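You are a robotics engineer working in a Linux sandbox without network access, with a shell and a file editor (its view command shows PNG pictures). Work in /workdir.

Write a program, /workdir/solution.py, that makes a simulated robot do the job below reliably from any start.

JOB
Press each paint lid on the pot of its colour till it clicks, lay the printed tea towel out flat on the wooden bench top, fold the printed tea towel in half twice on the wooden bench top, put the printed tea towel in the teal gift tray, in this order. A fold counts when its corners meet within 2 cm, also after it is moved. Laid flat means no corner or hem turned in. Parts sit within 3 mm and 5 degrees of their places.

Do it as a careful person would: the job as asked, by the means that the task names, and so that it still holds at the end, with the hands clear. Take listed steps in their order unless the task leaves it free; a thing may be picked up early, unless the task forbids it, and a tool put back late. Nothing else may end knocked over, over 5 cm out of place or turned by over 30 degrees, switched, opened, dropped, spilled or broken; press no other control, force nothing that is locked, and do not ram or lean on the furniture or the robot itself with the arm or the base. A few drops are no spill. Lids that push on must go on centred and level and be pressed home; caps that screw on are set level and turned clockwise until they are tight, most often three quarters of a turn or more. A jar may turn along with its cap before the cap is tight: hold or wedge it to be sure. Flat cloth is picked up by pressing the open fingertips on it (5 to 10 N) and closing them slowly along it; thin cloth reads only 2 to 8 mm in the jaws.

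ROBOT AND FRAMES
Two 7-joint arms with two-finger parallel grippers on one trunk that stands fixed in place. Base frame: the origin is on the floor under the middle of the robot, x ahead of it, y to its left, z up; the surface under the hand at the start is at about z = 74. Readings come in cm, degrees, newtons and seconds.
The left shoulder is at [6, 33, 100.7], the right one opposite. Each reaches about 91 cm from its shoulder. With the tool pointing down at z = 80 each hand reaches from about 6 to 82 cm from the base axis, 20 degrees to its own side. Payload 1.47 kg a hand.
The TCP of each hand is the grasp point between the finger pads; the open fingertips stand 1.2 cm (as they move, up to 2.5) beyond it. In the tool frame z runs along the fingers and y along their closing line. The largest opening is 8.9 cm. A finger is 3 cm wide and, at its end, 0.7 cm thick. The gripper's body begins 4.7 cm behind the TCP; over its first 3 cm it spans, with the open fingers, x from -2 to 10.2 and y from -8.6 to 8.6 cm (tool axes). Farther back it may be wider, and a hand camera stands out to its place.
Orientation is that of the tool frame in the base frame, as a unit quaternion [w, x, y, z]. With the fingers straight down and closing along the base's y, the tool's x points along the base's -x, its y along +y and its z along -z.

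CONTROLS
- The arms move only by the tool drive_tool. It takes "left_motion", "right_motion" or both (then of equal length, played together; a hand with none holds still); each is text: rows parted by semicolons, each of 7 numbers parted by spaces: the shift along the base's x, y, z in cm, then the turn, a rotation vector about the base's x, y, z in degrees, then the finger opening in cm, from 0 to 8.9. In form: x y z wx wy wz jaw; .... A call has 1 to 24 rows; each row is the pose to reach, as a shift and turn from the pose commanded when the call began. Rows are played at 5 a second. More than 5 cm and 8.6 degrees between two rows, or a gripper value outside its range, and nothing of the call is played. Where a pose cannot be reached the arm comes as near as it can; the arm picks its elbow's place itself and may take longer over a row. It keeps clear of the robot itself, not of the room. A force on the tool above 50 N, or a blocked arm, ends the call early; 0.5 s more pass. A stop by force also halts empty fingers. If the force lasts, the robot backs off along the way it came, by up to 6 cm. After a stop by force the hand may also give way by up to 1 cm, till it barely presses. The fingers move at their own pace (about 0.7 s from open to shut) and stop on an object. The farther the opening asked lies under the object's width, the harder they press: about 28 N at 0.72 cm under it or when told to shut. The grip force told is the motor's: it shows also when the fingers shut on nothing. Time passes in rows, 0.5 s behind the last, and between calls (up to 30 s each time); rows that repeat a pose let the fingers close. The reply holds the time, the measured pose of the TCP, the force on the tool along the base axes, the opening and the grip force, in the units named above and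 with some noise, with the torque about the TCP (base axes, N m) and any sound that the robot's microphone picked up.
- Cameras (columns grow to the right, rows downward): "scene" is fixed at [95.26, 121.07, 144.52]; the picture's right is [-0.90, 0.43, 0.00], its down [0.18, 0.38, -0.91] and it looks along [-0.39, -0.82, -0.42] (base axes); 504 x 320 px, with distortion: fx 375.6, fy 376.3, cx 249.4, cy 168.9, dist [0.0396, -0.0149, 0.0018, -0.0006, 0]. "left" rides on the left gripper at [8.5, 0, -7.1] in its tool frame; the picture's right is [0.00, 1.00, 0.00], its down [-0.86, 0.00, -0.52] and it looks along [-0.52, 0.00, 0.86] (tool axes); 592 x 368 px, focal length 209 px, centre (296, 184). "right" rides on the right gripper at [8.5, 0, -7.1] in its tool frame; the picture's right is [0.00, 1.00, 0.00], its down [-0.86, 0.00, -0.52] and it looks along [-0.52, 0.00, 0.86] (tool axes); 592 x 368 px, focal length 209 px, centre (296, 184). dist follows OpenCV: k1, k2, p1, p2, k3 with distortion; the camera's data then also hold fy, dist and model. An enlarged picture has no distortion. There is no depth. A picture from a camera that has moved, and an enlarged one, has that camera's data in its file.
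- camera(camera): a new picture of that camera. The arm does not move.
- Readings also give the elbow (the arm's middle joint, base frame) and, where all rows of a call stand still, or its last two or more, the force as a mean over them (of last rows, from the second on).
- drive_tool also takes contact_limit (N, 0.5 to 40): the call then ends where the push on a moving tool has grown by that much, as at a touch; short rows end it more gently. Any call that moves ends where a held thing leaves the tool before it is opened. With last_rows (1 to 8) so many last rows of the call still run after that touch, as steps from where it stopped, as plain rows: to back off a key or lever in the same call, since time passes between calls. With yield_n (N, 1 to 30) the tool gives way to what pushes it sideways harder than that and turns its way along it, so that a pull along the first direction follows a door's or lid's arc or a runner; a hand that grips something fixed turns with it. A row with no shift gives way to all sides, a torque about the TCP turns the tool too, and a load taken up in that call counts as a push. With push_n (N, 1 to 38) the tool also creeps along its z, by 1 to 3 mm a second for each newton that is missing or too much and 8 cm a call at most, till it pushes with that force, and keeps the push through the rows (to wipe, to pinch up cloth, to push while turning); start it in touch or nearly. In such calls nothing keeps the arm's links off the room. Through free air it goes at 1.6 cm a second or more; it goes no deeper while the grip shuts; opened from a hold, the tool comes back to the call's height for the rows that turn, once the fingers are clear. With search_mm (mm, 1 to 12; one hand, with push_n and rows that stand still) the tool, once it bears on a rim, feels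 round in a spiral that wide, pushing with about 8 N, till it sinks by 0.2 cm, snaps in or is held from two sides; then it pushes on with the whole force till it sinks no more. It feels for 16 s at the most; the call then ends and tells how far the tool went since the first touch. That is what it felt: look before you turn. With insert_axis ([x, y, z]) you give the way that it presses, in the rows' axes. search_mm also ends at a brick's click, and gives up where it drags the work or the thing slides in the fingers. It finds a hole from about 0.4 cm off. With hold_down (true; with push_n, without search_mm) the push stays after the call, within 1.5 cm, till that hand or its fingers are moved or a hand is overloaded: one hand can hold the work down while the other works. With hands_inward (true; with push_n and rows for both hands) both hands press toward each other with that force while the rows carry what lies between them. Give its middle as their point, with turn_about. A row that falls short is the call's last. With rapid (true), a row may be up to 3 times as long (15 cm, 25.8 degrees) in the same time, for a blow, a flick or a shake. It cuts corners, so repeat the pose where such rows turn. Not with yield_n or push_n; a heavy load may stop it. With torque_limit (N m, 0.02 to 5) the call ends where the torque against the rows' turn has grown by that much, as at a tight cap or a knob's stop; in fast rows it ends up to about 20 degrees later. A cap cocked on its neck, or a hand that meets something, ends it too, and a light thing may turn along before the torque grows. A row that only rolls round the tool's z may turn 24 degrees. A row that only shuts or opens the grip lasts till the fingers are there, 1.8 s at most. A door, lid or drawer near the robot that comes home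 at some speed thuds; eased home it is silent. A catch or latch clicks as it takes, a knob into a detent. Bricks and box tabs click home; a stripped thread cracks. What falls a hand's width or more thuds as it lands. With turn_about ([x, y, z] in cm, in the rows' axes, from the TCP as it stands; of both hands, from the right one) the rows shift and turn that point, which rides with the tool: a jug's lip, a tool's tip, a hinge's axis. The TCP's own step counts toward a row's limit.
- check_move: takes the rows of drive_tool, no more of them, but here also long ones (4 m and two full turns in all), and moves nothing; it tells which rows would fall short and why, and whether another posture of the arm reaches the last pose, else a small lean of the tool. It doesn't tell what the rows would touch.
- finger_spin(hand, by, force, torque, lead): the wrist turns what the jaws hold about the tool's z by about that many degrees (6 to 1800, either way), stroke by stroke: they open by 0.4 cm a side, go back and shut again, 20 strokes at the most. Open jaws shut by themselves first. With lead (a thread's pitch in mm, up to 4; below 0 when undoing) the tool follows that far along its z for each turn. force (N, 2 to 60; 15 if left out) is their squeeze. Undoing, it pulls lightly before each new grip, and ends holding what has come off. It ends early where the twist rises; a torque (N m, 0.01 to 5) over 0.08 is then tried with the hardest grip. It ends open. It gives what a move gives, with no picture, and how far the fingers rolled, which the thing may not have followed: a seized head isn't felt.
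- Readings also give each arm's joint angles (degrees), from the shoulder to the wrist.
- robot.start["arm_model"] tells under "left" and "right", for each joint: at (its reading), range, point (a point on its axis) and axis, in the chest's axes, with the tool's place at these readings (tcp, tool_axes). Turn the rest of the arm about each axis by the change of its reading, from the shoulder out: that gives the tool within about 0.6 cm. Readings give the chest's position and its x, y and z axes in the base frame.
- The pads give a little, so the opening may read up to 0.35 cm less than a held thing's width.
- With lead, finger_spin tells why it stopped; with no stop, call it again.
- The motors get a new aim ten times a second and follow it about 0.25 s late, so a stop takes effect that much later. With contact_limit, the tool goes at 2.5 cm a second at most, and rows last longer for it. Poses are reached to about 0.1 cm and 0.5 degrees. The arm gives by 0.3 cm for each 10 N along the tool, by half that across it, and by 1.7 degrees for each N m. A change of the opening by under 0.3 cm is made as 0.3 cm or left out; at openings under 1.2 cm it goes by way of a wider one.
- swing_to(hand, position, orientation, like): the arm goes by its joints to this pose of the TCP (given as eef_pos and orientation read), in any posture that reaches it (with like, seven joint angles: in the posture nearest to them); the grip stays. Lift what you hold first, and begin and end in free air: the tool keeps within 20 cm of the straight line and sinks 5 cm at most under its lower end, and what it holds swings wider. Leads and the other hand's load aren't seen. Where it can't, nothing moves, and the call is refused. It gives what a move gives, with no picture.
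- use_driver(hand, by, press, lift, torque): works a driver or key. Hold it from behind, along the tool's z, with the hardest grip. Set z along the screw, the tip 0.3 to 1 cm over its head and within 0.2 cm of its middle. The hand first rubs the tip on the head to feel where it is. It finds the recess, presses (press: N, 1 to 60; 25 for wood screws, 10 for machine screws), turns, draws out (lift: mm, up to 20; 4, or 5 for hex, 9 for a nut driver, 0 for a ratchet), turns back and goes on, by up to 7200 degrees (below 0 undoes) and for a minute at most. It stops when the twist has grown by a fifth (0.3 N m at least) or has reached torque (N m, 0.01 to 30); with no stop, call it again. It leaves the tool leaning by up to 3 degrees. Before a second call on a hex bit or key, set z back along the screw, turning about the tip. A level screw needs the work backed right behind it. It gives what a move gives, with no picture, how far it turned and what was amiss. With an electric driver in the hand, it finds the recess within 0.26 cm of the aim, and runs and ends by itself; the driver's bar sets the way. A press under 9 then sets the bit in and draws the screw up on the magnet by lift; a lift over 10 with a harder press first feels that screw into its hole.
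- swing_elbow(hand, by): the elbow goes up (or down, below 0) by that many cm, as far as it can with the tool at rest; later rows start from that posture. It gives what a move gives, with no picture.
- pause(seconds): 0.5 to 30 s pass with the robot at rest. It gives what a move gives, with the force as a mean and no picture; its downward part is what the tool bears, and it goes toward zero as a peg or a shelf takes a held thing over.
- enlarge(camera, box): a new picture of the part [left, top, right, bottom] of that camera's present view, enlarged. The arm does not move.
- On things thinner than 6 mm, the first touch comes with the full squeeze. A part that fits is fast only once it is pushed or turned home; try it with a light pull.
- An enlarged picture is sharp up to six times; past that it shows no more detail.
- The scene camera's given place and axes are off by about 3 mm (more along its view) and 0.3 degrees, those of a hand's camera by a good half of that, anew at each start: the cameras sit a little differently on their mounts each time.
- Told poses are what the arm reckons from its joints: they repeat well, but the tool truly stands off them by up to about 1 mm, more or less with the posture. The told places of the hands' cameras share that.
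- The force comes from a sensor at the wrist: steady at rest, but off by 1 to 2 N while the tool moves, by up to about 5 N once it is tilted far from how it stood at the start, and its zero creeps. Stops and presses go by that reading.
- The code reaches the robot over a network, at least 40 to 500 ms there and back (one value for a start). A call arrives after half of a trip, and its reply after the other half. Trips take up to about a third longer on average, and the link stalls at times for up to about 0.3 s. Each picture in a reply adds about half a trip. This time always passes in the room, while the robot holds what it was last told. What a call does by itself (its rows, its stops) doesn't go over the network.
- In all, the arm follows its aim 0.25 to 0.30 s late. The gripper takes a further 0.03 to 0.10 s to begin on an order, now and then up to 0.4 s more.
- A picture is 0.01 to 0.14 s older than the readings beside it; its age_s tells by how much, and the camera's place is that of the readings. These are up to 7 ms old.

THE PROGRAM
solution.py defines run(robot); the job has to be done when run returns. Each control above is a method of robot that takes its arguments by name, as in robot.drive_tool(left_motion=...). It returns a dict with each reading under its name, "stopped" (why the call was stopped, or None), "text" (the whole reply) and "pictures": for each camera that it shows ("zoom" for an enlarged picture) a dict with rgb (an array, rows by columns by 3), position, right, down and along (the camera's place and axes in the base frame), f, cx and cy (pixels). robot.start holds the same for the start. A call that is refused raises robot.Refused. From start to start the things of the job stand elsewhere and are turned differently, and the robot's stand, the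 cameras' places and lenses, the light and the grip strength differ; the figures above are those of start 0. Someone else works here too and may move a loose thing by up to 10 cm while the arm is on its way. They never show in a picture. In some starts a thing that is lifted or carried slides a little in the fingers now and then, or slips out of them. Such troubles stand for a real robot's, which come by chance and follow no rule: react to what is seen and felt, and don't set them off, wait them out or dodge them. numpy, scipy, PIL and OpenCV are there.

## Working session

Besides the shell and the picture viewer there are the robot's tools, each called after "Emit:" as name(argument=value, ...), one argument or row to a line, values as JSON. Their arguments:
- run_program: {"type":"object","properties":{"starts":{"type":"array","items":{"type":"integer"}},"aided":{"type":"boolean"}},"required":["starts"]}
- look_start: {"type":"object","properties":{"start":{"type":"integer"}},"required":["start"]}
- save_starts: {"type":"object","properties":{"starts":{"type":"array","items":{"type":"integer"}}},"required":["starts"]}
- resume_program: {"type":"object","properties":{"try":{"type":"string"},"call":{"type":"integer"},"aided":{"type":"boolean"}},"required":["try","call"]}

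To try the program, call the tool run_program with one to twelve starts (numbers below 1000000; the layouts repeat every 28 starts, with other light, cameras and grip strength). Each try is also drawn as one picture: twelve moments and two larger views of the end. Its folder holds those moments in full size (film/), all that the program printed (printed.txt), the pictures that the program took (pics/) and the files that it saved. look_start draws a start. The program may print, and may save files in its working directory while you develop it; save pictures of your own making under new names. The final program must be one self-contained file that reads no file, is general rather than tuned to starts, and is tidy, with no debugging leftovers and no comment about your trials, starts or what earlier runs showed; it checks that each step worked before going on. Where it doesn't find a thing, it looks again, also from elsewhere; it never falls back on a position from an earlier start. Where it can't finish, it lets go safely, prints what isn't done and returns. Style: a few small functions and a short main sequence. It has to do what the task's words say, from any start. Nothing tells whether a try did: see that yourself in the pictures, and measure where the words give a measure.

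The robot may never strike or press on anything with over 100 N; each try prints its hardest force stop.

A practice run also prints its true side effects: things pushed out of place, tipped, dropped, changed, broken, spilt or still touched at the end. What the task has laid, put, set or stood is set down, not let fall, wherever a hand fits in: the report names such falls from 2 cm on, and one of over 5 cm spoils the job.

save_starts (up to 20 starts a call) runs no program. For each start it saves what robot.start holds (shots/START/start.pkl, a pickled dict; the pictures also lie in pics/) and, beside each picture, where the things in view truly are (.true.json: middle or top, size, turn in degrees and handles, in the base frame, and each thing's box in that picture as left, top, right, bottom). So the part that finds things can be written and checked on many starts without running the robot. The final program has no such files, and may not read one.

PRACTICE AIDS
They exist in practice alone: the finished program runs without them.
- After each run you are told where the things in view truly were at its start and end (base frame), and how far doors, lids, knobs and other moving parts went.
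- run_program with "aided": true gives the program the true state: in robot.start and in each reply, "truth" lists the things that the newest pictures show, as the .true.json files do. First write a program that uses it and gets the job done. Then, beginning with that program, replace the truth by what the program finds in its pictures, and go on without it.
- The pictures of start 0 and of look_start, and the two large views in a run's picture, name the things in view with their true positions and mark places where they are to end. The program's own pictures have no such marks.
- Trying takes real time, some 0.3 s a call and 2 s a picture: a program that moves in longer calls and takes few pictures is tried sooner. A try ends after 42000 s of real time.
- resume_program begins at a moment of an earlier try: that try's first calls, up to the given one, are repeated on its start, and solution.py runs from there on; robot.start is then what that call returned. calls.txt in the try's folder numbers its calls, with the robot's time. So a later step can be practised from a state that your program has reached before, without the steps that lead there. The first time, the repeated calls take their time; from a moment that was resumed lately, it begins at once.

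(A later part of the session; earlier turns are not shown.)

```bash
cd /workdir; cat src/base.py src/geom.py
```

```text
import collections
import contextlib
import itertools
import time

import cv2
import numpy as np
from scipy import ndimage as ndi
from scipy.spatial.transform import Rotation as Rot

HANDS = ("left", "right")
OTHER = {"left": "right", "right": "left"}
SIDE = {"left": 1.0, "right": -1.0}
SHOULDER = {"left": np.array([6.0, 33.0, 100.7]), "right": np.array([6.0, -33.0, 100.7])}
OPEN = 8.9
TOP = 74.0
TIP = 2.45
STRAIGHT = 23.0
PATIENCE_S = 38000
DOWN = Rot.from_matrix(np.diag([-1.0, 1.0, -1.0]))


def vec(*a):
    return np.array(a, float)


def norm(v):
    return np.linalg.norm(v, axis=-1)


def unit(v):
    return v / max(norm(v), 1e-9)


def heading(v):
    return np.degrees(np.arctan2(v[1], v[0]))


def toward(angle):
    return vec(np.cos(np.radians(angle)), np.sin(np.radians(angle)))


def right_of(v):
    return vec(v[1], -v[0])


def nearest_turn(angle, near, period=360):
    return near + (angle - near + period / 2) % period - period / 2


def tip_length(jaw):
    """How far the fingertips stand beyond the TCP at this opening."""
    return np.sqrt(5.5 ** 2 - (jaw / 2 - 0.9) ** 2) - 3.0


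def pose(xy, z, yaw=180.0, lean=(0.0, 0.0)):
    """Fingertip place, turn about the tool and the lean of the fingers (degrees toward base x and y)."""
    return vec(xy[0], xy[1], z, yaw, lean[0], lean[1])


def rotation(p):
    return Rot.from_rotvec([p[5], -p[4], 0], degrees=True) * Rot.from_euler("z", p[3], degrees=True) * DOWN


def pointing(p):
    tilt = np.radians(norm(p[4:]))
    return vec(*(unit(p[4:]) * np.sin(tilt)), -np.cos(tilt))


def advance(p, distance):
    return p + vec(*(distance * pointing(p)), 0, 0, 0)


def tcp(p):
    return advance(p, -TIP)[:3]


def stretch(hand, p):
    """Distance from shoulder to wrist; the straight arm spans 64.9 cm."""
    z = pointing(p)
    v = p[:3] - (24.7 + TIP) * z - SHOULDER[hand]
    return np.hypot(v @ z, norm(v - (v @ z) * z) - 7.6)


def reachable(hand, p, limit=62.5):
    """The pose, leaning toward or away from the shoulder as far as it takes to reach it."""
    p = p.copy()
    out = p[:2] - SHOULDER[hand][:2]
    p[4:] -= unit(out) * max(0, 19 - norm(out) - 0.5 * (p[2] - TOP)) / 0.3
    for _ in range(40):
        if stretch(hand, p) > limit:
            p[4:] += 2 * unit(out)
    return p


def motion(a, b):
    """Shift of the TCP and rotation vector that lead from one pose to another."""
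    return vec(*(tcp(b) - tcp(a)), *(rotation(b) * rotation(a).inv()).as_rotvec(degrees=True))


def subdivided(paths, step, turn):
    """The hands' paths in equally many short steps."""
    dense = {h: path[:1] for h, path in paths.items()}
    for legs in zip(*(zip(path, path[1:]) for path in paths.values())):
        n = int(max(max(norm(b[:3] - a[:3]) / step, norm(tcp(b) - tcp(a)) / 4.7, norm(b[3:] - a[3:]) / turn) for a, b in legs)) + 1
        while max(norm(motion(p, p + (b - a) / n)[3:]) for a, b in legs for p in (a, b - (b - a) / n)) > turn + 0.4:
            n += 1
        for h, (a, b) in zip(paths, legs):
            dense[h] += list(np.linspace(a, b, n + 1)[1:])
    return dense


class Setback(Exception):
    """A step did not work; the scene has to be looked at again."""


class Bot:
    def __init__(self, robot):
        self.robot = robot
        self.state = robot.start
        self.lids_clicked = 0
        self.deadline = time.monotonic() + PATIENCE_S
        self.gains = {h: white_balance(robot.start["pictures"][h]) for h in HANDS}
        self.jaw = {h: min(OPEN, robot.start[h + "_width"]) if robot.start[h + "_finger_force"] < 3 else 0.0 for h in HANDS}

    def time_left(self):
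        return self.deadline - time.monotonic()

    def pose(self, h):
        w, x, y, z = self.state[h + "_orientation"]
        turn = Rot.from_quat([x, y, z, w])
        z = turn.apply([0, 0, 1])
        lean = unit(z[:2]) * np.degrees(np.arccos(np.clip(-z[2], -1, 1)))
        ahead = (Rot.from_rotvec([lean[1], -lean[0], 0], degrees=True).inv() * turn).apply([-1, 0, 0])
        tip = vec(*self.state[h + "_eef_pos"]) + TIP * z
        wound = 180 + SIDE[h] * self.state[h + "_joint angles"][6] + heading(tip - SHOULDER[h])
        return pose(tip, tip[2], nearest_turn(heading(ahead), wound), lean)

    def force(self, h):
        return vec(*self.state[h + "_wrist_force"])

    def wrench(self, h):
        return vec(*self.force(h), *self.state[h + "_ft_torque"])

    def width(self, h):
        return self.state[h + "_width"]

    def heard(self, *sounds):
        return any(s in line for line in self.state["text"].splitlines() if line.startswith("heard") for s in sounds)

    def play(self, rows, **options):
        text = {h + "_motion": "; ".join(" ".join("%.3f" % v for v in r) for r in rs) for h, rs in rows.items()}
        self.state = self.robot.drive_tool(**text, **options)
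        self.jaw.update({h: rs[-1][6] for h, rs in rows.items()})
        self.lids_clicked += self.heard("snap", "click") - self.heard("pop")
        return self.state

    def follow(self, paths, jaw=None, step=4.5, turn=8.0, **options):
        """Moves the hands together through their lists of poses, and goes on where an elbow was only late in making way."""
        ahead = subdivided({h: [self.pose(h), *path] for h, path in paths.items()}, step, turn)
        jaws = self.jaw | (jaw if isinstance(jaw, dict) else {} if jaw is None else dict.fromkeys(paths, jaw))
        delays = 0
        while len(next(iter(ahead.values()))) > 1:
            if self.play({h: [[*motion(ps[0], p), jaws[h]] for p in ps[1:25]] for h, ps in ahead.items()}, **options)["stopped"]:
                break
            if not self.misses({h: ps[:25][-1] for h, ps in ahead.items()}):
                ahead = {h: ps[24:] for h, ps in ahead.items()}
            elif "would meet" in self.state["text"] and delays < 3:
                for h in ahead if "robot's body" in self.state["text"] else ():
                    self.lift_elbow(h)
                done = np.argmin(sum(norm(np.array(ps[:-1][:24])[:, :3] - self.pose(h)[:3]) for h, ps in ahead.items()))
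                ahead = subdivided({h: [self.pose(h), *ps[done + 1:]] for h, ps in ahead.items()}, step, turn)
                delays += 1
            else:
                break
        return self.state

    def misses(self, poses):
        return any(norm(self.pose(h)[:3] - p[:3]) > 2.5 for h, p in poses.items())

    def go(self, h, *poses, **kw):
        return self.follow({h: poses}, **kw)

    def settle(self, h, goal):
        for _ in range(4):
            if norm(self.pose(h)[:2] - goal[:2]) > 0.04:
                self.go(h, goal)

    def shift(self, h, by, **kw):
        return self.go(h, self.pose(h) + vec(*by, 0, 0, 0), **kw)

    def fingers(self, hands, *jaws, **options):
        return self.play({h: [[0, 0, 0, 0, 0, 0, j] for j in jaws] for h in hands}, **options)

    def relax(self, h):
        """Brings the elbow up; in free air also back, if it has bent through the straight posture or wound round the shoulder."""
        joints = vec(*self.state[h + "_joint angles"])
        like = joints + max(0, STRAIGHT - joints[3]) * vec(0, -1.1, 0, 2, 0, -0.9, 0)
        turn = heading(self.pose(h)[:2] - SHOULDER[h][:2])
        wrist = SIDE[h] * (self.pose(h)[3] - 180 - turn)
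        if abs(joints[2]) > 100 or abs(wrist - joints[6]) > 30:
            like[[0, 1, 2, 4, 6]] = -SIDE[h] * turn, like[1] * np.cos(np.radians(joints[2])), 0, 0, wrist
        with contextlib.suppress(self.robot.Refused):
            if any(like != joints) and self.pose(h)[2] > TOP + 7:
                log("RELAX", h, joints)
                self.state = self.robot.swing_to(hand=h, position=self.state[h + "_eef_pos"], orientation=self.state[h + "_orientation"], like=like.tolist())
        self.lift_elbow(h)

    def lift_elbow(self, h):
        with contextlib.suppress(self.robot.Refused):
            self.state = self.robot.swing_elbow(hand=h, by=15)

    def look(self, cam, box=None):
        if box is None:
            pic = self.robot.camera(camera=cam)["pictures"][cam]
        else:
            pic = self.robot.enlarge(camera=cam, box=list(box))["pictures"]["zoom"]
        return pic | {"rgb": np.uint8(np.minimum(pic["rgb"] * self.gains.get(cam, 1.0), 255))}


def project(pic, points):
    d = np.asarray(points, float) - pic["position"]
    depth = np.maximum(d @ pic["along"], 1e-3)
    return np.stack([pic["cx"] + pic["f"] * (d @ pic["right"]) / depth,
                     pic["cy"] + pic["f"] * (d @ pic["down"]) / depth], -1) - 0.5


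def locate(pic, pixels, z):
    """Where the rays of these pixels meet the level plane at height z."""
    px = np.asarray(pixels, float) + 0.5
    ray = (pic["along"] + (px[..., :1] - pic["cx"]) / pic["f"] * pic["right"]
           + (px[..., 1:] - pic["cy"]) / pic["f"] * pic["down"])
    return pic["position"] + ray * (z - pic["position"][2]) / np.minimum(ray[..., 2:], -1e-3)


def sample(image, pixels):
    px = np.float32(pixels)
    return cv2.remap(image, px[..., 0], px[..., 1], cv2.INTER_LINEAR)


def lab(rgb):
    return cv2.cvtColor(np.float32(rgb) / 255, cv2.COLOR_RGB2Lab)


class Plan:
    """A picture redrawn as seen from above on the level z; rows run along x, columns along y."""

    def __init__(self, pic, z, low, high, cell):
        self.low, self.cell = np.asarray(low, float), cell
        x, y = np.meshgrid(*(np.arange(a, b, cell) for a, b in zip(low, high)), indexing="ij")
        self.xy = np.dstack([x, y])
        px = project(pic, np.dstack([x, y, np.full(x.shape, z)]))
        self.rgb = sample(np.float32(pic["rgb"]), px)
        self.seen = sample(np.ones(pic["rgb"].shape[:2], np.float32), px) > 0.99

    def around(self, image, radius):
        """The image's values at this distance from each cell, in 16 directions."""
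        shifts = [toward(a) * radius / self.cell for a in np.arange(16) * 22.5]
        return np.array([cv2.warpAffine(image, np.float32([[1, 0, -v], [0, 1, -u]]), image.shape[1::-1]) for u, v in shifts])

    def peaks(self, score, least, apart):
        """Cells where the score peaks, the best one last."""
        top = (score == ndi.maximum_filter(score, int(2 * apart / self.cell))) & (score > least)
        return sorted(zip(*np.nonzero(top)), key=lambda i: score[i])


def white_balance(pic):
    """Gains that give the bench top, which fills most of the picture, its usual colour."""
    plan = Plan(pic, TOP, (35, -50), (85, 25), 0.5)
    wood = plan.rgb[plan.seen & (plan.rgb[..., 0] > np.maximum(plan.rgb[..., 1], 70))] + 5
    gains = vec(1.26, 1, 0.84) / np.median(wood / wood[:, 1:2], 0) if len(wood) else np.ones(3)
    return gains / gains.min()


def maximise(score, guess, spread, rounds=12, count=300):
    """Cross-entropy search; score rates a whole array of candidates at once."""
    random = np.random.default_rng(0)
    best, cover = np.asarray(guess, float), np.diag(np.square(spread, dtype=float))
    for _ in range(rounds):
        tries = np.vstack([best, random.multivariate_normal(best, cover, count)])
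        elite = tries[np.argsort(-score(tries))[:count // 8]]
        cover = 0.3 * cover + 0.7 * np.cov(elite.T)
        best = elite[0]
    return best
```

```bash
cd /workdir; cat src/lidsee.py src/lids.py
```

```text
LID_RADIUS, LID_HEIGHT = 1.97, 1.2
RIM_INNER, RIM_OUTER, POT_TOP = 1.45, 1.71, TOP + 4.2
HUES = {"red": -1, "orange": 22, "yellow": 45, "green": 130, "blue": 224}
COLOURS = (*HUES, "black")
PAINT_AREA = (15, -100), (90, 15)


def hue_and_saturation(rgb):
    hsv = cv2.cvtColor(np.float32(rgb).reshape(-1, 1, 3) / 255, cv2.COLOR_RGB2HSV).reshape(np.shape(rgb))
    return hsv[..., 0], hsv[..., 1]


def colour_at(plan, i):
    """Names a round patch by its least glaring part."""
    rgb = plan.rgb[norm(plan.xy - plan.xy[i]) < 1.1]
    hue, saturation = hue_and_saturation(rgb[rgb.min(1) <= np.percentile(rgb.min(1), 35)].mean(0))
    name = min(HUES, key=lambda n: abs(nearest_turn(hue - HUES[n], 0)))
    return name if saturation > (0.16 if name == "green" else 0.27) else "black"


def spot_pots(pic):
    """Open pots by colour: white rings, darker inside and outside."""
    plan = Plan(pic, POT_TOP, *PAINT_AREA, 0.15)
    white = np.log(cv2.GaussianBlur(plan.rgb.min(2), (0, 0), 0.7) + 20)
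    inside, rim, outside = (plan.around(white, r) for r in (1.1, 1.6, 2.3))
    score = np.sort(np.sqrt(np.clip(rim - inside, 0, 0.5) * np.clip(rim - outside, 0, 0.5)), 0)[:10].mean(0)
    return {colour_at(plan, i): plan.xy[i] for i in plan.peaks(score, 0.23, 2)}


def spot_lids(pic):
    """Lids by colour: plain discs that stand out from wood."""
    plan = Plan(pic, TOP + LID_HEIGHT, *PAINT_AREA, 0.25)
    rgb = cv2.GaussianBlur(plan.rgb, (0, 0), 0.8)
    colour = lab(rgb) * np.float32([0.6, 1, 1])
    inside = plan.around(colour, 1.45)
    contrast = np.sort(norm(inside - plan.around(colour, 3.0)), 0)[1:5].mean(0)
    hue, saturation = hue_and_saturation(rgb)
    on_wood = plan.around(np.float32((hue < 50) & (saturation > 0.15)), 3.5).mean(0) > 0.35
    score = contrast / (norm(inside - colour).mean(0) + 4) * on_wood * ndi.binary_erosion(plan.seen, iterations=8)
    return {colour_at(plan, i): vec(*plan.xy[i], TOP + LID_HEIGHT) for i in plan.peaks(score, 1.8, 2)}


def round_edge(pic, image, discs, radius, near, far, step):
    """Outward steps of the image along each disc's outline, which lies at height near on the camera's side and far on the other.

    A disc is x, y, z and the lean of its axis as in a pose."""
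    axes = Rot.from_rotvec(np.c_[discs[:, 4], -discs[:, 3], 0 * discs[:, 3]], degrees=True).as_matrix()
    out = np.einsum("nij,jk->nki", axes[..., :2], toward(np.arange(0, 360, 7.5)))
    facing = np.einsum("nki,ni->nk", out, pic["position"] - discs[:, :3]) > radius
    middle = discs[:, None, :3] + np.where(facing, near, far)[..., None] * axes[:, None, :, 2]
    px = project(pic, middle + radius * out)
    way = px - project(pic, middle)
    way *= step / norm(way)[..., None]
    return sample(image, px + way) - sample(image, px - way)


def fit_disc(pic, image, rate, guess, spread):
    """Coarse to fine, from several tilts; returns the disc and how well its outline shows."""
    spread, scale = vec(*spread), pic["f"] / norm(guess[:3] - pic["position"])
    pitch = vec(0, 0, 0, *unit(pic["along"][:2])) * spread
    fits = []
    for disc in np.unique([guess - 1.5 * pitch, guess, guess + 1.5 * pitch], axis=0):
        for blur, shift, lean in ((0.2, 1, 0.2), (0.07, 0.35, 0.6), (0.035, 0.15, 0.3)):
            soft, step = cv2.GaussianBlur(image, (0, 0), blur * scale), 1.2 * blur * scale
            disc = maximise(lambda d: rate(soft, d, step) - 0.002 * norm((d - guess) / (spread + 1e-6)) ** 2, disc, spread * [shift, shift, shift, lean, lean], 9, 160)
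        fits.append((disc, rate(soft, disc[None], step)[0]))
    return max(fits, key=lambda fit: fit[1])


def fit_lid(pic, colour, guess, spread):
    def rate(image, discs, step):
        outline, face = (round_edge(pic, image, discs, LID_RADIUS, near, 0.56, step) for near in (-0.6, 0.56))
        return (np.arcsinh(-outline[..., 0] / 0.08) + 0.1 * np.arcsinh(abs(face[..., 1]) / 0.03)).mean(1) / 3
    image = np.dstack([tint(pic["rgb"], colour), np.log(np.float32(pic["rgb"]).mean(2) + 10)])
    return fit_disc(pic, image, rate, guess, spread)


def tint(rgb, colour):
    """How strongly each pixel shows this colour, whatever the shading."""
    rgb = np.float32(rgb) + 10
    if colour == "black":
        return -0.7 * np.log(rgb[..., 0]) - abs(rgb[..., 0] - rgb[..., 2]) / 150
    return rgb @ np.float32(np.cos(np.radians(HUES[colour] - vec(0, 120, 240)))) / rgb.mean(-1)


def fit_rim(pic, xy):
    def rate(image, discs, step):
        inner, outer = (np.tanh(round_edge(pic, image, discs, r, 0, 0, step) / 50).mean(1) for r in (RIM_INNER, RIM_OUTER))
        return 0.25 * inner - 0.75 * outer
    return fit_disc(pic, np.float32(pic["rgb"].min(2)), rate, vec(*xy, POT_TOP, 0, 0), (0.6, 0.6, 0.2, 0, 0))


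LID_HAND = "right"
PAINT_VIEWS = [pose((38, -46), 114, 340), pose((60, -46), 110, 180), pose((45, -68), 108, 250), pose((45, -25), 108, 250), pose((50, -55), 100, 100),
               pose((45, -5), 108, 250)]
CLOSE_UP = (176, 115, 416, 264)


class PaintSet:
    """Where the pots and the loose lids were last seen."""

    def __init__(self, bot):
        self.bot, self.pots, self.lids = bot, {}, {}
        self.views = itertools.cycle(PAINT_VIEWS)

    def survey(self, colours):
        for view in itertools.islice(self.views, len(PAINT_VIEWS)):
            self.bot.shift(LID_HAND, (0, 0, max(0, 88 - self.bot.pose(LID_HAND)[2])))
            self.bot.go(LID_HAND, reachable(LID_HAND, view))
            pic = self.bot.look(LID_HAND)
            open_pots = spot_pots(pic)
            self.pots.update(open_pots)
            for colour, lid in spot_lids(pic).items():
                raised = locate(pic, project(pic, lid), POT_TOP)
                if all(norm(raised[:2] - pot) > 2.5 for pot in self.pots.values()):
                    self.lids[colour] = lid
                elif colour not in open_pots:
                    self.lids.setdefault(colour, raised)
            if all(c in self.pots and c in self.lids for c in colours):
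                return True
        return False

    def yaw(self):
        """The hand's turn that closes the fingers along the rows of pots."""
        xy = np.array(list(self.pots.values()))
        gaps = [heading(a - b) for a, b in itertools.combinations(xy, 2) if norm(a - b) < 6.3]
        return np.median([nearest_turn(g, 180, 90) for g in gaps or [0]])


def upright(xy, z, yaw, hand=LID_HAND):
    return reachable(hand, pose(xy, z, yaw), 64.7)


def holds_lid(bot):
    return 3.7 < bot.width(LID_HAND) < 4.35


def finger_room(pic, lid):
    """The turn at which the fingers come down on the plainest ground."""
    plan = Plan(pic, lid[2] - LID_HEIGHT / 2, lid[:2] - 5, lid[:2] + 5, 0.2)
    offset, colour = plan.xy - lid[:2], lab(plan.rgb)
    ground = np.median(colour[abs(norm(offset) - 3.3) < 0.4], 0)

    def clutter(yaw):
        under = (abs(offset @ toward(yaw)) < 1.8) & (abs(abs(offset @ toward(yaw + 90)) - 3.5) < 0.65)
        return max(np.percentile(norm(colour[under] - ground), 95), 9) + abs(yaw - 180) / 30
    return min(range(90, 271, 10), key=clutter)


def fetch_lid(bot, colour, near, yaw):
    """Lifts the lid, unless it sits fast. Returns whether it did."""
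    bot.go(LID_HAND, upright(near, near[2] + 7.5, yaw), jaw=5.4)
    pic = bot.look(LID_HAND, CLOSE_UP)
    lid, quality = fit_lid(pic, colour, vec(*near, 0, 0), (0.7, 0.7, 0.5, 13, 13))
    log("LIDFIT", colour, lid, quality, TRUTH.get(colour + " paint lid"))
    if quality < 0.42:
        raise Setback("the lid is not where it was")
    yaw = finger_room(pic, lid) if norm(lid[3:]) < 9 else nearest_turn(heading(lid[3:]), 180, 180)
    bot.go(LID_HAND, upright(lid, lid[2] + 5, yaw))
    unloaded = bot.force(LID_HAND)[2]
    bot.go(LID_HAND, upright(lid, lid[2] - 0.9, yaw), step=0.45, contact_limit=3.5)
    depth = lid[2] - bot.pose(LID_HAND)[2]
    if depth > -0.1:
        bot.shift(LID_HAND, (0, 0, np.clip(depth - 0.35, 0.05, 0.5)))
        bot.fingers([LID_HAND], 0)
    if not holds_lid(bot):
        bot.fingers([LID_HAND], 5.4)
        raise Setback("the fingers did not get the lid")
    bot.shift(LID_HAND, (0, 0, 0.6))
    loose = bot.force(LID_HAND)[2] > unloaded - 2.5
    if not loose:
        bot.shift(LID_HAND, (0, 0, -0.6))
        bot.fingers([LID_HAND], 5.4)
    bot.go(LID_HAND, upright(lid, max(POT_TOP, lid[2]) + 2.5, yaw), step=3)
    return loose


def seating_pose(bot, colour, paints):
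    """Sees lid and pot in one picture; returns the pose that has the lid on the pot's neck."""
    for last in (False, True):
        bot.go(LID_HAND, upright(paints.pots[colour], POT_TOP + 7, paints.yaw()))
        if not holds_lid(bot):
            raise Setback("the lid slipped out")
        pic, hand = bot.look(LID_HAND, CLOSE_UP), bot.pose(LID_HAND)
        rim, quality = fit_rim(pic, paints.pots[colour])
        paint = colour_at(Plan(pic, rim[2], rim[:2] - 1.2, rim[:2] + 1.2, 0.1), (12, 12))
        log("RIMFIT", colour, rim, quality, paint)
        if quality > 0.45 and paint in (colour, "black"):
            break
        if last or not paints.survey([colour]):
            raise Setback("the pot is not to be seen")
    paints.pots[colour] = rim[:2]
    lid, quality = fit_lid(pic, colour, vec(*advance(hand, -0.3)[:3], 0, 0), (0.3, 0.3, 0.3, 10, 10))
    log("INHAND", colour, lid - hand[[0, 1, 2, 4, 5]], quality, TRUTH.get(colour + " paint lid"))
    if quality < 0.35 or norm(lid[3:]) > 9:
        raise Setback("the lid sits askew in the fingers")
    goal = hand[:3] + rim[:3] - lid[:3]
    return upright(goal, goal[2] - 0.1, hand[3])


def set_lid(bot, goal):
    """Leaves the lid on the pot if it sinks over the neck, which it cannot do upside down. Returns whether it did."""
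    above = goal + vec(0, 0, 1.0, 0, 0, 0)
    bot.go(LID_HAND, goal + vec(0, 0, 2.5, 0, 0, 0), goal + vec(0, 0, 1.3, 0, 0, 0), above, step=2.5)
    bot.settle(LID_HAND, above)
    bot.go(LID_HAND, goal, step=0.1, contact_limit=3)
    log("SET", bot.pose(LID_HAND) - goal)
    if bot.pose(LID_HAND)[2] > goal[2] + 0.35:
        bot.fingers([LID_HAND], 0, 0, push_n=6, search_mm=2.5)
    seated = bot.pose(LID_HAND)[2] < goal[2] + 0.6 or not holds_lid(bot)
    log("SEATED", seated, bot.pose(LID_HAND) - goal)
    if seated:
        bot.fingers([LID_HAND], 4.7)
    bot.shift(LID_HAND, (0, 0, 2.5), step=1.3)
    return seated


def lies_low(bot, pot):
    """Sets the shut fingertips on the lid, so that they meet its wall if it lies upside down. Returns whether it lies low enough."""
    yaw = bot.pose(LID_HAND)[3]
    bot.fingers([LID_HAND], 0)
    bot.go(LID_HAND, *(upright(pot + 0.6 * toward(yaw), z, yaw) for z in (bot.pose(LID_HAND)[2], POT_TOP + 2.2)))
    bot.shift(LID_HAND, (0, 0, -2), step=0.25, contact_limit=4)
    return bot.pose(LID_HAND)[2] < POT_TOP + 0.85


def press_lid(bot, count):
    """Presses harder step by step, and without side force, till one more lid than that has clicked. Returns whether it did."""
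    zero = bot.force(LID_HAND)
    while bot.lids_clicked <= count and bot.force(LID_HAND)[2] < 40 and bot.pose(LID_HAND)[2] > POT_TOP:
        bot.shift(LID_HAND, (*(bot.force(LID_HAND) - zero)[:2] / 40, -0.3))
    bot.shift(LID_HAND, (0, 0, 4), step=2)
    return bot.lids_clicked > count


def lay_aside(bot, bench, hand, lean=0):
    """Sets the held lid down on bare bench, where it lies level. Returns where."""
    spot = vec(bench.edge + 20, bench.lane + 3, TOP + LID_HEIGHT)
    above, down = (upright(spot, z, 180, hand) + vec(0, 0, 0, 0, 0, lean) for z in (POT_TOP + 5, TOP))
    bot.go(hand, above)
    bot.go(hand, down, step=0.45, contact_limit=5)
    bot.fingers([hand], 4.5, 5.4)
    bot.shift(hand, (0, 0, 8))
    return spot


def fish_for_lid(bot, bench, paints, yaw):
    """A lid that fell among the pots stands wedged between four of them; it is pulled out and set down aslant, so that it topples."""
    for a, b in itertools.combinations(paints.pots.values(), 2):
        if 6.6 < norm(a - b) < 8.6:
            bot.shift(LID_HAND, (0, 0, max(0, POT_TOP + 5 - bot.pose(LID_HAND)[2])))
            bot.go(LID_HAND, upright((a + b) / 2, POT_TOP + 5, yaw), jaw=6)
            bot.go(LID_HAND, upright((a + b) / 2, POT_TOP + 0.7, yaw), step=0.45, contact_limit=3.5)
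            bot.fingers([LID_HAND], 0)
            bot.shift(LID_HAND, (0, 0, 5), step=2)
            log("FISHED", bot.width(LID_HAND))
            if bot.width(LID_HAND) > 0.6:
                lay_aside(bot, bench, LID_HAND, 25)
                return


def turn_lid_over(bot, bench):
    """The left hand takes the lid face to face, and so sets it down the other way up. Returns where."""
    giver, taker = pose((48, 0), TOP + 20, 270, (0, 90)), pose((48, -1), TOP + 20, 180, (0, -90))
    bot.shift("right", (0, 0, 8))
    try:
        carry(bot, {"right": giver, "left": advance(taker, -10)}, jaw={"left": 5.4})
        for depth in (0, 1):
            carry(bot, {"left": advance(taker, depth)}, jaw=5.4, step=2)
            bot.fingers(["left"], 0)
            if bot.width("left") > 3.5:
                break
        bot.fingers(["right"], 5.4)
        bot.go("right", advance(giver, -12), pose((45, -50), TOP + 24))
        return lay_aside(bot, bench, "left")
    finally:
        visit(bot, bench.post)
        for h in HANDS:
            bot.relax(h)


def shut_pot(bot, bench, paints, colour, yaw):
    if not (colour in paints.pots and colour in paints.lids or paints.survey([colour])):
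        raise Setback("lid or pot not found")
    if not fetch_lid(bot, colour, paints.lids[colour], yaw):
        return norm(paints.lids[colour][:2] - paints.pots[colour]) < 1.5
    count = bot.lids_clicked
    if set_lid(bot, seating_pose(bot, colour, paints)):
        paints.lids[colour] = vec(*paints.pots[colour], POT_TOP)
        if bot.lids_clicked > count or lies_low(bot, paints.pots[colour]):
            return press_lid(bot, count)
        bot.shift(LID_HAND, (0, 0, 4), step=2)
        fetch_lid(bot, colour, paints.lids[colour] + (0, 0, 0.6), paints.yaw())
    paints.lids[colour] = turn_lid_over(bot, bench)


def shut_pots(bot, bench):
    """Returns the colours whose pots are still open."""
    paints, unshut = PaintSet(bot), set(COLOURS)
    paints.survey(COLOURS)
    for colour in sorted(COLOURS, key=lambda c: paints.pots.get(c, [99])[0]):
        for turn, yaw in enumerate((180, 180, 260, 100, 220, 140) * 2):
            try:
                if shut_pot(bot, bench, paints, colour, yaw):
                    unshut.remove(colour)
                    break
            except Setback as trouble:
                log("SETBACK", colour, trouble)
                paints.lids.pop(colour, None)
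                if holds_lid(bot):
                    paints.lids[colour] = lay_aside(bot, bench, LID_HAND)
                elif turn % 4 == 3:
                    fish_for_lid(bot, bench, paints, yaw)
    for colour in set(COLOURS) - unshut:
        if bot.lids_clicked < len(COLOURS) - len(unshut) and lies_low(bot, paints.pots[colour]):
            press_lid(bot, bot.lids_clicked)
    return unshut
```

```bash
cd /workdir; cat src/clothsee.py; sed -n 1,300p src/cloth.py
```

```text
LONG, SHORT = 48.0, 35.0
STARS = np.array([(2.67 + 10.67 * i, 3.5 + 7 * j) for i in range(2) for j in range(2)])
HEARTS = np.array([(8, 7), (8, 14), (18.67, 7)])
TRAY_SIZE, TRAY_HEIGHT = vec(22.5, 30), 3.5
BENCH_AREA = (10, -70), (105, 75)
Corner = collections.namedtuple("Corner", "xy long short flaw")


def largest(mask, weight=None):
    """The connected part of the mask that holds the most weight."""
    parts, count = ndi.label(mask)
    totals = ndi.sum(mask if weight is None else weight, parts, range(1, count + 1))
    return parts == 1 + np.argmax(totals) if count and max(totals) > 0 else mask & False


def flooded(rgb, inside, outside):
    """The inside, grown up to the sharpest edges that part it from the outside."""
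    return cv2.watershed(np.uint8(rgb), np.int32(np.where(inside, 2, outside))) == 2


def shades(rgb):
    return np.moveaxis(np.log(cv2.GaussianBlur(np.float32(rgb), (0, 0), 0.8) + 5), -1, 0)


def wood_colour(pic):
    """Warmth (red over blue) and blue of the bench top, which is the warmest large thing in the picture."""
    r, g, b = shades(pic["rgb"])
    brown = (r > 4.3) & (abs(r - b - 0.45) < 0.22) & (abs(r - g - 0.63 * (r - b)) < 0.05)
    if not brown.any():
        raise Setback("the bench is not to be seen")
    wood = brown & (r - b > np.percentile((r - b)[brown], 80) - 0.12)
    return np.median((r - b)[wood]), np.median(b[wood])


class Scene(Plan):
    """Wood, tray and towel as one picture shows them on the level z; plain is the weight of cloth that shows no print."""

    def __init__(self, pic, z=TOP, area=BENCH_AREA, cell=0.2, plain=0.0):
        super().__init__(pic, z, *area, cell)
        r, g, b = shades(self.rgb)
        warmth, blue = wood_colour(pic)
        self.clear = self.seen & (np.maximum(r, b) > 4.3)
        self.wood = self.clear & (r - b > warmth - 0.15) & (r - g < 0.45)
        self.teal = self.seen & (g - r > 0.35) & (b - g < 0.3)
        stars = self.clear & (b - g > 0.2) & (b - r > 0.3) & (g - r < 1.3 * (b - g))
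        hearts = self.clear & (r - g > 0.4) & (r - g > 2.8 * (g - b))
        blue = np.median(b[self.wood]) if self.wood.mean() > 0.1 else blue
        paleness = np.where(self.clear & (r - b < warmth - 0.1) & (g - r < 0.2), (warmth - r + b).clip(max=0.4) + b - blue, 0)
        pale, marks = paleness > (0.58 if plain else 0.8), stars | hearts
        sure = ndi.binary_closing(pale | marks, iterations=2)
        cloth = ndi.binary_opening(sure | flooded(self.rgb, sure, paleness < 0.25) & (paleness > 0.45), iterations=2)
        self.printed = pale & ndi.maximum_filter(marks, int(5 / cell))
        self.cloth = ndi.binary_fill_holes(largest(cloth, self.printed + plain * pale))
        self.stars, self.hearts = self.middles(self.clear & (b - g > 0.12) & (b - r > 0.18)), self.middles(hearts)

    def middles(self, marks):
        _, _, stats, middles = cv2.connectedComponentsWithStats(np.uint8(marks & self.cloth))
        return self.low + self.cell * middles[1:, ::-1][stats[1:, -1] * self.cell ** 2 > 1.3]

    def area(self):
        return self.cloth.sum() * self.cell ** 2

    def points(self):
        if self.area() < 4:
            raise Setback("the towel is not to be seen")
        return self.xy[self.cloth]

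    def farthest(self, direction):
        return self.points()[np.argmax(self.points() @ direction)]

    def axis(self, near):
        """The way of the outline's sides that is nearest to this one."""
        return toward(nearest_turn(cv2.minAreaRect(np.float32(self.points()))[2], heading(near), 90))

    def at(self, mask, xy):
        return ndi.map_coordinates(mask, ((np.atleast_2d(xy) - self.low) / self.cell).T, order=0)

    def cover(self, xy, radius):
        return (self.cloth | self.printed)[norm(self.xy - xy) < radius].mean()

    def corner(self, u, v, near=None):
        """The corner of the outline between the sides that face u and v."""
        points = self.points()
        points = points[norm(points - (self.farthest(u + v) if near is None else near)) < 3.5]
        return u * np.percentile(points @ u, 98) + v * np.percentile(points @ v, 98)

    def ends(self, across, side=-1):
        """The left and right end of the side that runs this way and faces to its left (-1) or right (1)."""
        return np.array([self.corner(side * right_of(across), SIDE[h] * across) for h in HANDS])

    def frames(self):
        """For each star, taken as a corner star, the corner that the print implies and the ways of its long and short edge."""
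        for star, heart, turn in itertools.product(self.stars, self.hearts, (1, -1)):
            if 5.2 < norm(heart - star) < 7.4:
                angle = heading(heart - star) - turn * heading(HEARTS[0] - STARS[0])
                axes = np.array([toward(angle), toward(angle + 90 * turn)])
                pairs = [(due, min(seen - star, key=lambda mark: norm(mark - due)))
                         for marks, seen in ((STARS[1:], self.stars), (HEARTS, self.hearts)) for due in (marks - STARS[0]) @ axes]
                angle += np.mean([nearest_turn(heading(mark) - heading(due), 0) for due, mark in pairs if norm(mark - due) < 1.7])
                axes = np.array([toward(angle), toward(angle + 90 * turn)])
                yield star - STARS[0] @ axes, axes

    def flaw(self, xy, axes):
        """How much the outline differs from a square corner here; the tip weighs most."""
        spots = np.mgrid[-3:5:0.25, -3:5:0.25].reshape(2, -1).T
        depth, places = spots.min(1), xy + spots @ axes
        wrong = np.where(depth > 0, ~self.at(self.cloth, places), self.at(self.cloth | ~self.seen, places))
        return np.sum(wrong * (abs(depth) > 0.6) / (1 + norm(spots) / 2)) / 16

    def corners(self, limit=0.25):
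        """The towel's own corners that lie open on the bench."""
        found = []
        for c in sorted((Corner(xy, *axes, self.flaw(xy, axes)) for xy, axes in self.frames()), key=lambda c: c.flaw):
            if c.flaw < limit and all(norm(c.xy - f.xy) > 6 for f in found):
                found.append(c._replace(xy=self.corner(-c.long, -c.short, c.xy)))
        return found

    def tips(self):
        """The four ends of the outline's diagonals, in order round it."""
        return np.array([self.farthest(toward(heading(self.axis((1, 0))) + a)) for a in (45, 135, 225, 315)])

    def lies_flat(self):
        """Whether the whole print shows, with full sides and a margin beyond each corner star."""
        if len(self.stars) < 25 or self.area() < LONG * SHORT:
            return False
        sides = list(zip(self.tips(), np.roll(self.tips(), -1, 0), (LONG, SHORT, LONG, SHORT)))
        gaps = ndi.distance_transform_edt(~self.cloth) * self.cell
        return all(norm(a - b) > full - 2 and self.at(gaps, np.linspace(a, b)).max() < 1.6 and norm(self.stars - a).min() > 2.8 for a, b, full in sides)


X, Y = np.eye(2)
FACING = {"left": 270.0, "right": 90.0}
CROSSWISE = {"left": 180.0, "right": 90.0}
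BITES, GAP, HEM, INSET, FINGER = (3.0, 3.4, 3.8), 1.2, 2.1, 1.5, 0.7
LAYER, HALF_LAYER, TRAY_FLOOR = 0.13, 0.05, 0.4
LET_FALL = (1.3, 0, 0), (2, 0, 0), (2.7, 0, 0.1), (3.4, 0, 0.3), (3.4, 0, 0.8), (3.4, 0, 2), (3.4, 0, 3.2)
PAT_DOWN = (1.3, 0, 0), (2.3, 0, 0.5), (3.4, 0, 0.9), (3.4, 0, 0.9), (2.4, 1, 0.8), (1.4, 2, 0.2), (1.4, 2, 0), (1.4, 2, 1), (1.4, 2, 5.5)
LEAVE = (1.3, 0, 0), (2, 0, 0), (2.5, 0, 0.3), (2.5, 0, 1.5), (2.5, 0, 3.2)
PROBES = 4.5, 2.2, 1.8, 1.4, 1.0, 0.6
Bite = collections.namedtuple("Bite", "xy out yaw")
Pile = collections.namedtuple("Pile", "thickness level depth gap force")
Edge = collections.namedtuple("Edge", "way pile insets yaws")
SINGLE, DOUBLE, FOURFOLD = Pile(LAYER, 0.4, 3.0, GAP, 6), Pile(0.22, 1.1, 3.2, GAP, 9.5), Pile(0.43, 1.1, 2.8, GAP, 13.5)
LOOSE_EDGES = [Edge(way, SINGLE, (inset, 2.5), (270, yaw)) for way, yaw in ((90, 90), (22, 270)) for inset in (2.5, 4.5)]
NEAR_EDGE = Edge(90, SINGLE, (INSET, INSET), (270, 90))
LEFT_EDGE = Edge(0, DOUBLE, (INSET, 2.8), (270, 270))
LAST_FOLD = Edge(0, FOURFOLD, (3.0, 3.0), (270, 270))


def way_of(ends):
    """The way from an edge's right end, which is given last, to its left one."""
    return unit(ends[0] - ends[1])


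def raised(p, by):
    return p + vec(0, 0, by, 0, 0, 0)


def level_reach(hand, p, limit=63.8):
    """The pose, leaning as far as it takes to reach it, but so that both fingertips stay on one level."""
    way = toward(p[3]) * np.sign(toward(p[3]) @ (p[:2] - SHOULDER[hand][:2]))
    p = p.copy()
    for _ in range(15):
        if stretch(hand, p) > limit and way @ unit(p[:2] - SHOULDER[hand][:2]) > 0.3:
            p += vec(0, 0, 0.04, 0, *(2 * way))
    return reachable(hand, p, limit + 0.4)


def levelled(poses, limit=63.8):
    """The poses within reach; a right hand that stands before the left one leans along with it, so that the wrists keep apart."""
    leaning = {h: level_reach(h, p, limit) for h, p in poses.items()}
    if len(poses) == 2 and poses["left"][0] > poses["right"][0] + 8:
        leaning["right"] = level_reach("right", poses["right"] + leaning["left"] - poses["left"], limit)
    return leaning


def abreast(middle, height, span, yaws=FACING, across=Y):
    """Poses for both hands; across points from the right one to the left one."""
    return {h: reachable(h, pose(middle + SIDE[h] * across * span / 2, TOP + height, yaws[h] + heading(across) - 90)) for h in HANDS}


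def over(hand, xy, height, yaw=180.0):
    return {hand: reachable(hand, pose(xy, TOP + height, yaw))}


def apart(bot):
    return norm(bot.pose("left")[:3] - bot.pose("right")[:3])


def carry(bot, *stations, **options):
    """Takes the hands through the stations and makes sure that they got there."""
    if any(p[2] < TOP + 15 and norm(p[4:]) > 56 for station in stations for p in station.values()):
        raise Setback("a place is out of reach")
    stopped = bot.follow({h: [s[h] for s in stations] for h in stations[0]}, **options)["stopped"]
    if stopped or bot.misses(stations[-1]):
        raise Setback(stopped or "a hand fell short")


def visit(bot, station, **options):
    """Takes empty hands as near as they get to a place to look from, if need be in a fresh posture."""
    for _ in range(2):
        if bot.follow({h: [p] for h, p in station.items()}, **options)["stopped"] or not bot.misses(station):
            return
        for h in station:
            bot.relax(h)


class Bench:
    """The bench's near edge, the tray, and the middle of the free lane to the right of it."""

    def __init__(self, bot):
        self.bot = bot
        for xy in ((48, 25), (40, 40), (55, 30), (45, 15)):
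            self.post = over("left", xy, 42)
            visit(bot, self.post, jaw=OPEN)
            pic = bot.look("left")
            if self.find_tray(pic):
                break
        else:
            raise Setback("the tray is not to be seen")
        self.post = over("left", (48, max(25, self.tray[1] + 2)), 42)
        self.lane = np.clip(0, self.tray[1] - 45, self.tray[1] - 39)
        scene = Scene(pic, TOP, ((10, self.lane - 5), (60, self.lane + 22)))
        self.edge = np.median(scene.xy[np.argmax(ndi.binary_opening(scene.wood, iterations=3) | scene.cloth, 0), 0, 0])
        self.area = vec(self.edge, self.lane - 27), vec(self.edge + 76, self.tray[1] + 24)

    def find_tray(self, *pics):
        """The tray is what shows teal both on the level of its rim and on that of its foot."""
        levels = [(Scene(pic, TOP), Scene(pic, TOP + TRAY_HEIGHT)) for pic in pics]
        teal = ndi.binary_opening(np.any([foot.teal & rim.teal for foot, rim in levels], 0), iterations=2)
        if not teal.any():
            return False
        middle, size, angle = cv2.minAreaRect(np.float32(levels[0][0].xy[largest(ndi.binary_dilation(teal, iterations=20), teal) & teal]))
        log("TRAYSEEN", vec(*middle), vec(*size), angle, TRUTH.get("towel tray", {}).get("top"), TRUTH.get("towel tray", {}).get("yaw"))
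        if abs(np.sort(size) - TRAY_SIZE).max() > 2.5:
            return False
        self.tray, self.tray_way = vec(*middle), toward(nearest_turn(angle + 90 * (size[1] > size[0]), 90, 180))
        return True

    def beyond_wall(self, xy):
        return (abs((xy - self.tray) @ np.array([right_of(self.tray_way), self.tray_way]).T) - TRAY_SIZE / 2).max(-1)

    def holds(self, scene):
        """Whether the towel lies within the tray's walls."""
        return np.percentile(self.beyond_wall(scene.points()), 99) < 0.5

    def free(self, xy, margin):
        """Whether these places keep that far from the bench's edge and the tray's walls."""
        return (abs(self.beyond_wall(xy)) > margin) & (xy > self.area[0] + margin - (2.5, 0)).all(-1)

    def has_room(self, bite, opening):
        middle, half = bite.xy + bite.out * opening / 2, toward(bite.yaw + 90) * (opening / 2 + 0.3)
        return self.free(np.linspace(middle - half, middle + half), 1.9).all()

    def see(self, hand, around=None, radius=9, height=0.2, plain=0.0):
        if around is None:
            return Scene(self.bot.look(hand), TOP + height, self.area)
        return Scene(self.bot.look(hand), TOP + height, (np.maximum(around - radius, self.area[0]), around + radius), 0.1 if radius < 15 else 0.2, plain)

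    def overview(self):
        visit(self.bot, self.post | over("right", (self.edge + 27, self.lane - 6.5), 38, 90), jaw=OPEN)
        for h in HANDS:
            self.bot.relax(h)
        self.find_tray(self.bot.look("left"))
        return self.see("right")

    def close_view(self, xy):
        visit(self.bot, over("left", self.bot.pose("left")[:2] + 12 * Y, 22, self.bot.pose("left")[3]))
        visit(self.bot, self.post | over("right", xy + 3 * X, 22), jaw=OPEN)
        self.find_tray(self.bot.look("left"))
        scene = self.see("right", height=0.5)
        log("FOLDED", vec(*cv2.minAreaRect(np.float32(scene.points()))[1]), scene.area(), TW())
        return scene

    def tray_view(self):
        visit(self.bot, over("right", self.bot.pose("right")[:2] - 8 * Y, 16, self.bot.pose("right")[3]))
        visit(self.bot, over("left", self.tray, 26, 90) | over("right", (self.edge + 20, self.tray[1] - 45), 24), jaw=OPEN)
        scene = Scene(self.bot.look("left"), TOP + 0.9, (self.tray - 18, self.tray + 18), 0.1)
        log("INTRAY", self.tray, vec(*cv2.minAreaRect(np.float32(scene.points()))[0]), vec(*cv2.minAreaRect(np.float32(scene.points()))[1]), scene.area(), TW())
        return scene

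    def ends_below(self, guesses, side, height, radius=9):
        """Each hand's close view of its end of an edge."""
        return np.array([self.see(h, guesses[i], radius, height, 0.01).ends(way_of(guesses), side)[i] for i, h in enumerate(HANDS)])


def above(bites, height):
    return levelled({h: pose(bite.xy, TOP + height, bite.yaw) for h, bite in bites.items()})


def finger_loads(bot, hand, unloaded, spread):
    """The sum of the forces on the two fingertips, and by how much the outer one bears more."""
    force, torque = np.split(bot.wrench(hand) - unloaded, 2)
    torque = 100 * torque - np.cross(TIP * pointing(bot.pose(hand)), force)
    return force[2], 2 * torque[:2] @ right_of(spread) / max(spread @ spread, 1)


def stroke(bot, bites, jaws, thickness, base, force, heights=(8, 3.5, 1.5), balanced=False):
    """One fingertip holds the cloth down at the bite, while the other one, farther out and that much lower, goes through these openings."""
    def touching(h, jaw):
        slope = drops[h] / (max(jaw, 0 if jaws[-1] else 3) + FINGER)
        height = bases[h] + drops[h] - slope * (jaw + FINGER) / 2
        return pose(bites[h].xy + bites[h].out * jaw / 2, TOP + height, bites[h].yaw, -bites[h].out * np.degrees(slope))

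    def at(jaw):
        return {h: advance(touching(h, jaw) + leans[h], TIP - tip_length(jaw)) for h in bites}

    bases, drops = dict.fromkeys(bites, base + 0.05), {h: 1.2 * thickness * norm(bite.out) for h, bite in bites.items()}
    hardest = {h: max((raised(touching(h, jaw), 2) for jaw in jaws), key=lambda p: stretch(h, p)) for h in bites}
    leans = {h: p - hardest[h] for h, p in levelled(hardest).items()}
    carry(bot, *({h: reachable(h, raised(p, z), 64.2) for h, p in at(jaws[0]).items()} for z in heights), jaw=jaws[0])
    unloaded, now = {h: bot.wrench(h) for h in bites}, at(jaws[0])
    carry(bot, now, step=0.4)
    for _ in range(8):
        loads = {h: finger_loads(bot, h, unloaded[h], bite.out * (jaws[0] + FINGER)) for h, bite in bites.items()}
        log("LOAD", *[vec(*loads[h], drops[h], bases[h]) for h in bites])
        if all(press - balanced * abs(excess) > 0.6 * force for press, excess in loads.values()):
            break
        for h, (press, excess) in loads.items():
            tilt = -0.09 * np.clip(excess / press, -1, 1) if balanced and press > 3 else 0
            drops[h] += tilt
            bases[h] += np.clip((press - force) / 20, -force / 25, 0.6) - tilt / 2
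        bot.play({h: [[*motion(now[h], p), jaws[0]]] for h, p in at(jaws[0]).items()})
        now = at(jaws[0])
    log("PRESS")
    if max(loads.values())[0] > 35:
        raise Setback("the fingers stand on something")
    bot.play({h: [[*motion(now[h], at(jaw)[h]), jaw] for jaw in jaws] for h in bites})
    if balanced:
        log("AFTER", *[vec(*finger_loads(bot, h, unloaded[h], bite.out * (jaws[-1] + FINGER))) for h, bite in bites.items()])


def pinch(bot, bench, bites, opening, thickness, base=0.0, force=7):
    """Ploughs the cloth up against the inner fingertip and lifts it. Returns whether the fingers hold any."""
    if not all(bench.has_room(bite, opening) for bite in bites.values()):
        raise Setback("no room for the fingers")
    stroke(bot, bites, (*np.arange(opening, 1.3, -0.5), 0), thickness, base, force)
    bot.follow({h: [p] for h, p in above(bites, 2.7 + thickness).items()}, step=1.5)
    return all(0.15 < bot.width(h) < 2.5 for h in bites)


def release(bot, outs, steps):
    """Opens outward only, so that the hem between the fingers falls that way; steps give opening, advance and rise."""
    rows = {}
    for h, out in outs.items():
        way, back = rotation(bot.pose(h)).apply([[0, 1, 0], [0, 0, -1]])
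        way, back = way * np.sign(way[:2] @ out), back if back[0] < 0 else vec(0, 0, 1)
        rows[h] = [[*(way * jaw / 2 + vec(*out, 0) * ahead + back * max(rise, -way[2] * jaw)), 0, 0, 0, jaw] for jaw, ahead, rise in steps]
    bot.play(rows)


def grip_spots(bench, scene, hand):
    points = scene.xy[ndi.distance_transform_edt(scene.cloth) * scene.cell > 2.6]
    return points[bench.free(points, 5.2) & (abs(norm(points - SHOULDER[hand][:2]) - 49) < 29) & (SIDE[hand] * (points[:, 1] - bench.lane) > -20)]


def take_at(bot, bench, hand, spot, across, outward):
    yaw = heading(spot - SHOULDER[hand][:2]) + 180
    if stretch(hand, pose(spot, TOP + 3)) < 63.8:
        yaw = nearest_turn(heading(across) + 90, 180, 180)
    out = toward(nearest_turn(yaw + 90, heading(outward), 180))
    for opening, *touch in ((4.0, 0, 0.3, 7), (6.0, 0.25, 0, 12)):
        if pinch(bot, bench, {hand: Bite(spot - out * opening / 2, out, yaw)}, opening, *touch):
            return
    raise Setback("the fingers did not get the towel")


def take_anywhere(bot, bench, scene, hand, away_from, spare_tries=0):
    """Pinches the top layer as far from that point as the hand can, and tries elsewhere if more than one comes up."""
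    spots = grip_spots(bench, scene, hand)
    if not len(spots):
        raise Setback("the towel is out of reach")
    for spare in range(spare_tries, -1, -1):
        spot = spots[np.argmax(norm(spots - away_from))]
        spots = spots[norm(spots - spot) > 5]
        take_at(bot, bench, hand, spot, spot - away_from, spot - scene.points().mean(0))
        log("PINCHED", hand, bot.width(hand))
        if bot.width(hand) < 2 * LAYER or not spare or not len(spots):
            return
        drop_end(bot, hand)


def take_corner(bot, bench, hand, corner, depth, yaw):
    bite = Bite(corner.xy + corner.short * INSET + corner.long * depth, -corner.long, nearest_turn(heading(corner.short), yaw, 180))
    return bench.has_room(bite, depth + GAP) and pinch(bot, bench, {hand: bite}, depth + GAP, LAYER)


def drop_end(bot, hand):
    carry(bot, over(hand, bot.pose(hand), 2.5, bot.pose(hand)[3]), step=3)
    bot.play({hand: [[0, 0, rise, 0, 0, 0, 3.5] for rise in (0, 3, 7)]})


def fetch(bot, bench):
    """The left hand brings the towel into the lane. Returns the right hand's view of it and where it was let go."""
    for offset in (8, -12, 24):
        visit(bot, over("left", bench.tray + (15, offset), 30, 270) | over("right", (bench.edge + 22, bench.lane - 32), 30, 90))
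        scene = bench.see("left", height=2)
        if len(grip_spots(bench, scene, "left")):
            break
    take_anywhere(bot, bench, scene, "left", scene.points().mean(0) + (10, 10))
    end = vec(bench.edge + 50, bench.lane + 22)
    carry(bot, over("left", bot.pose("left")[:2] - (4, 4), 36), over("left", (bench.edge + 5, bench.lane + 2), 46))
    carry(bot, over("left", end, 8), step=3.5)
    drop_end(bot, "left")
    visit(bot, bench.post | over("right", (bench.edge + 20, bench.lane + 3), 23, 90), jaw=OPEN)
    bot.relax("right")
    scene = bench.see("right")
    log("FETCHED", TW())
    return scene, end


def trail(bot, bench, scene, away_from):
    """The right hand drags the towel up over the bench's edge, so that a corner comes last. Returns how far it went."""
    start, end = vec(bench.edge - 5, min(bench.lane + 10, 0)), vec(bench.edge + 57, bench.lane - 13)
    take_anywhere(bot, bench, scene, "right", away_from, 2)
    carry(bot, over("right", bot.pose("right"), 15), over("right", (bench.edge + 13, bench.lane), 50), over("right", start, 58))
    carry(bot, over("right", start, 44), over("right", (start + end) / 2, 20), over("right", end, 8), over("right", end - (17, 9), 17), step=4.2)
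    bot.relax("right")
    return start, end


def take_tip(bot, bench, start, end):
    """The left hand takes the trailing corner, if that is far enough from the right one. Returns how far."""
    for depth in BITES:
        carry(bot, over("left", start + (17, 0), 23, 270), jaw=OPEN)
        scene = bench.see("left", start + (17, -7), 22)
        if scene.area() < 10:
            return 0
```

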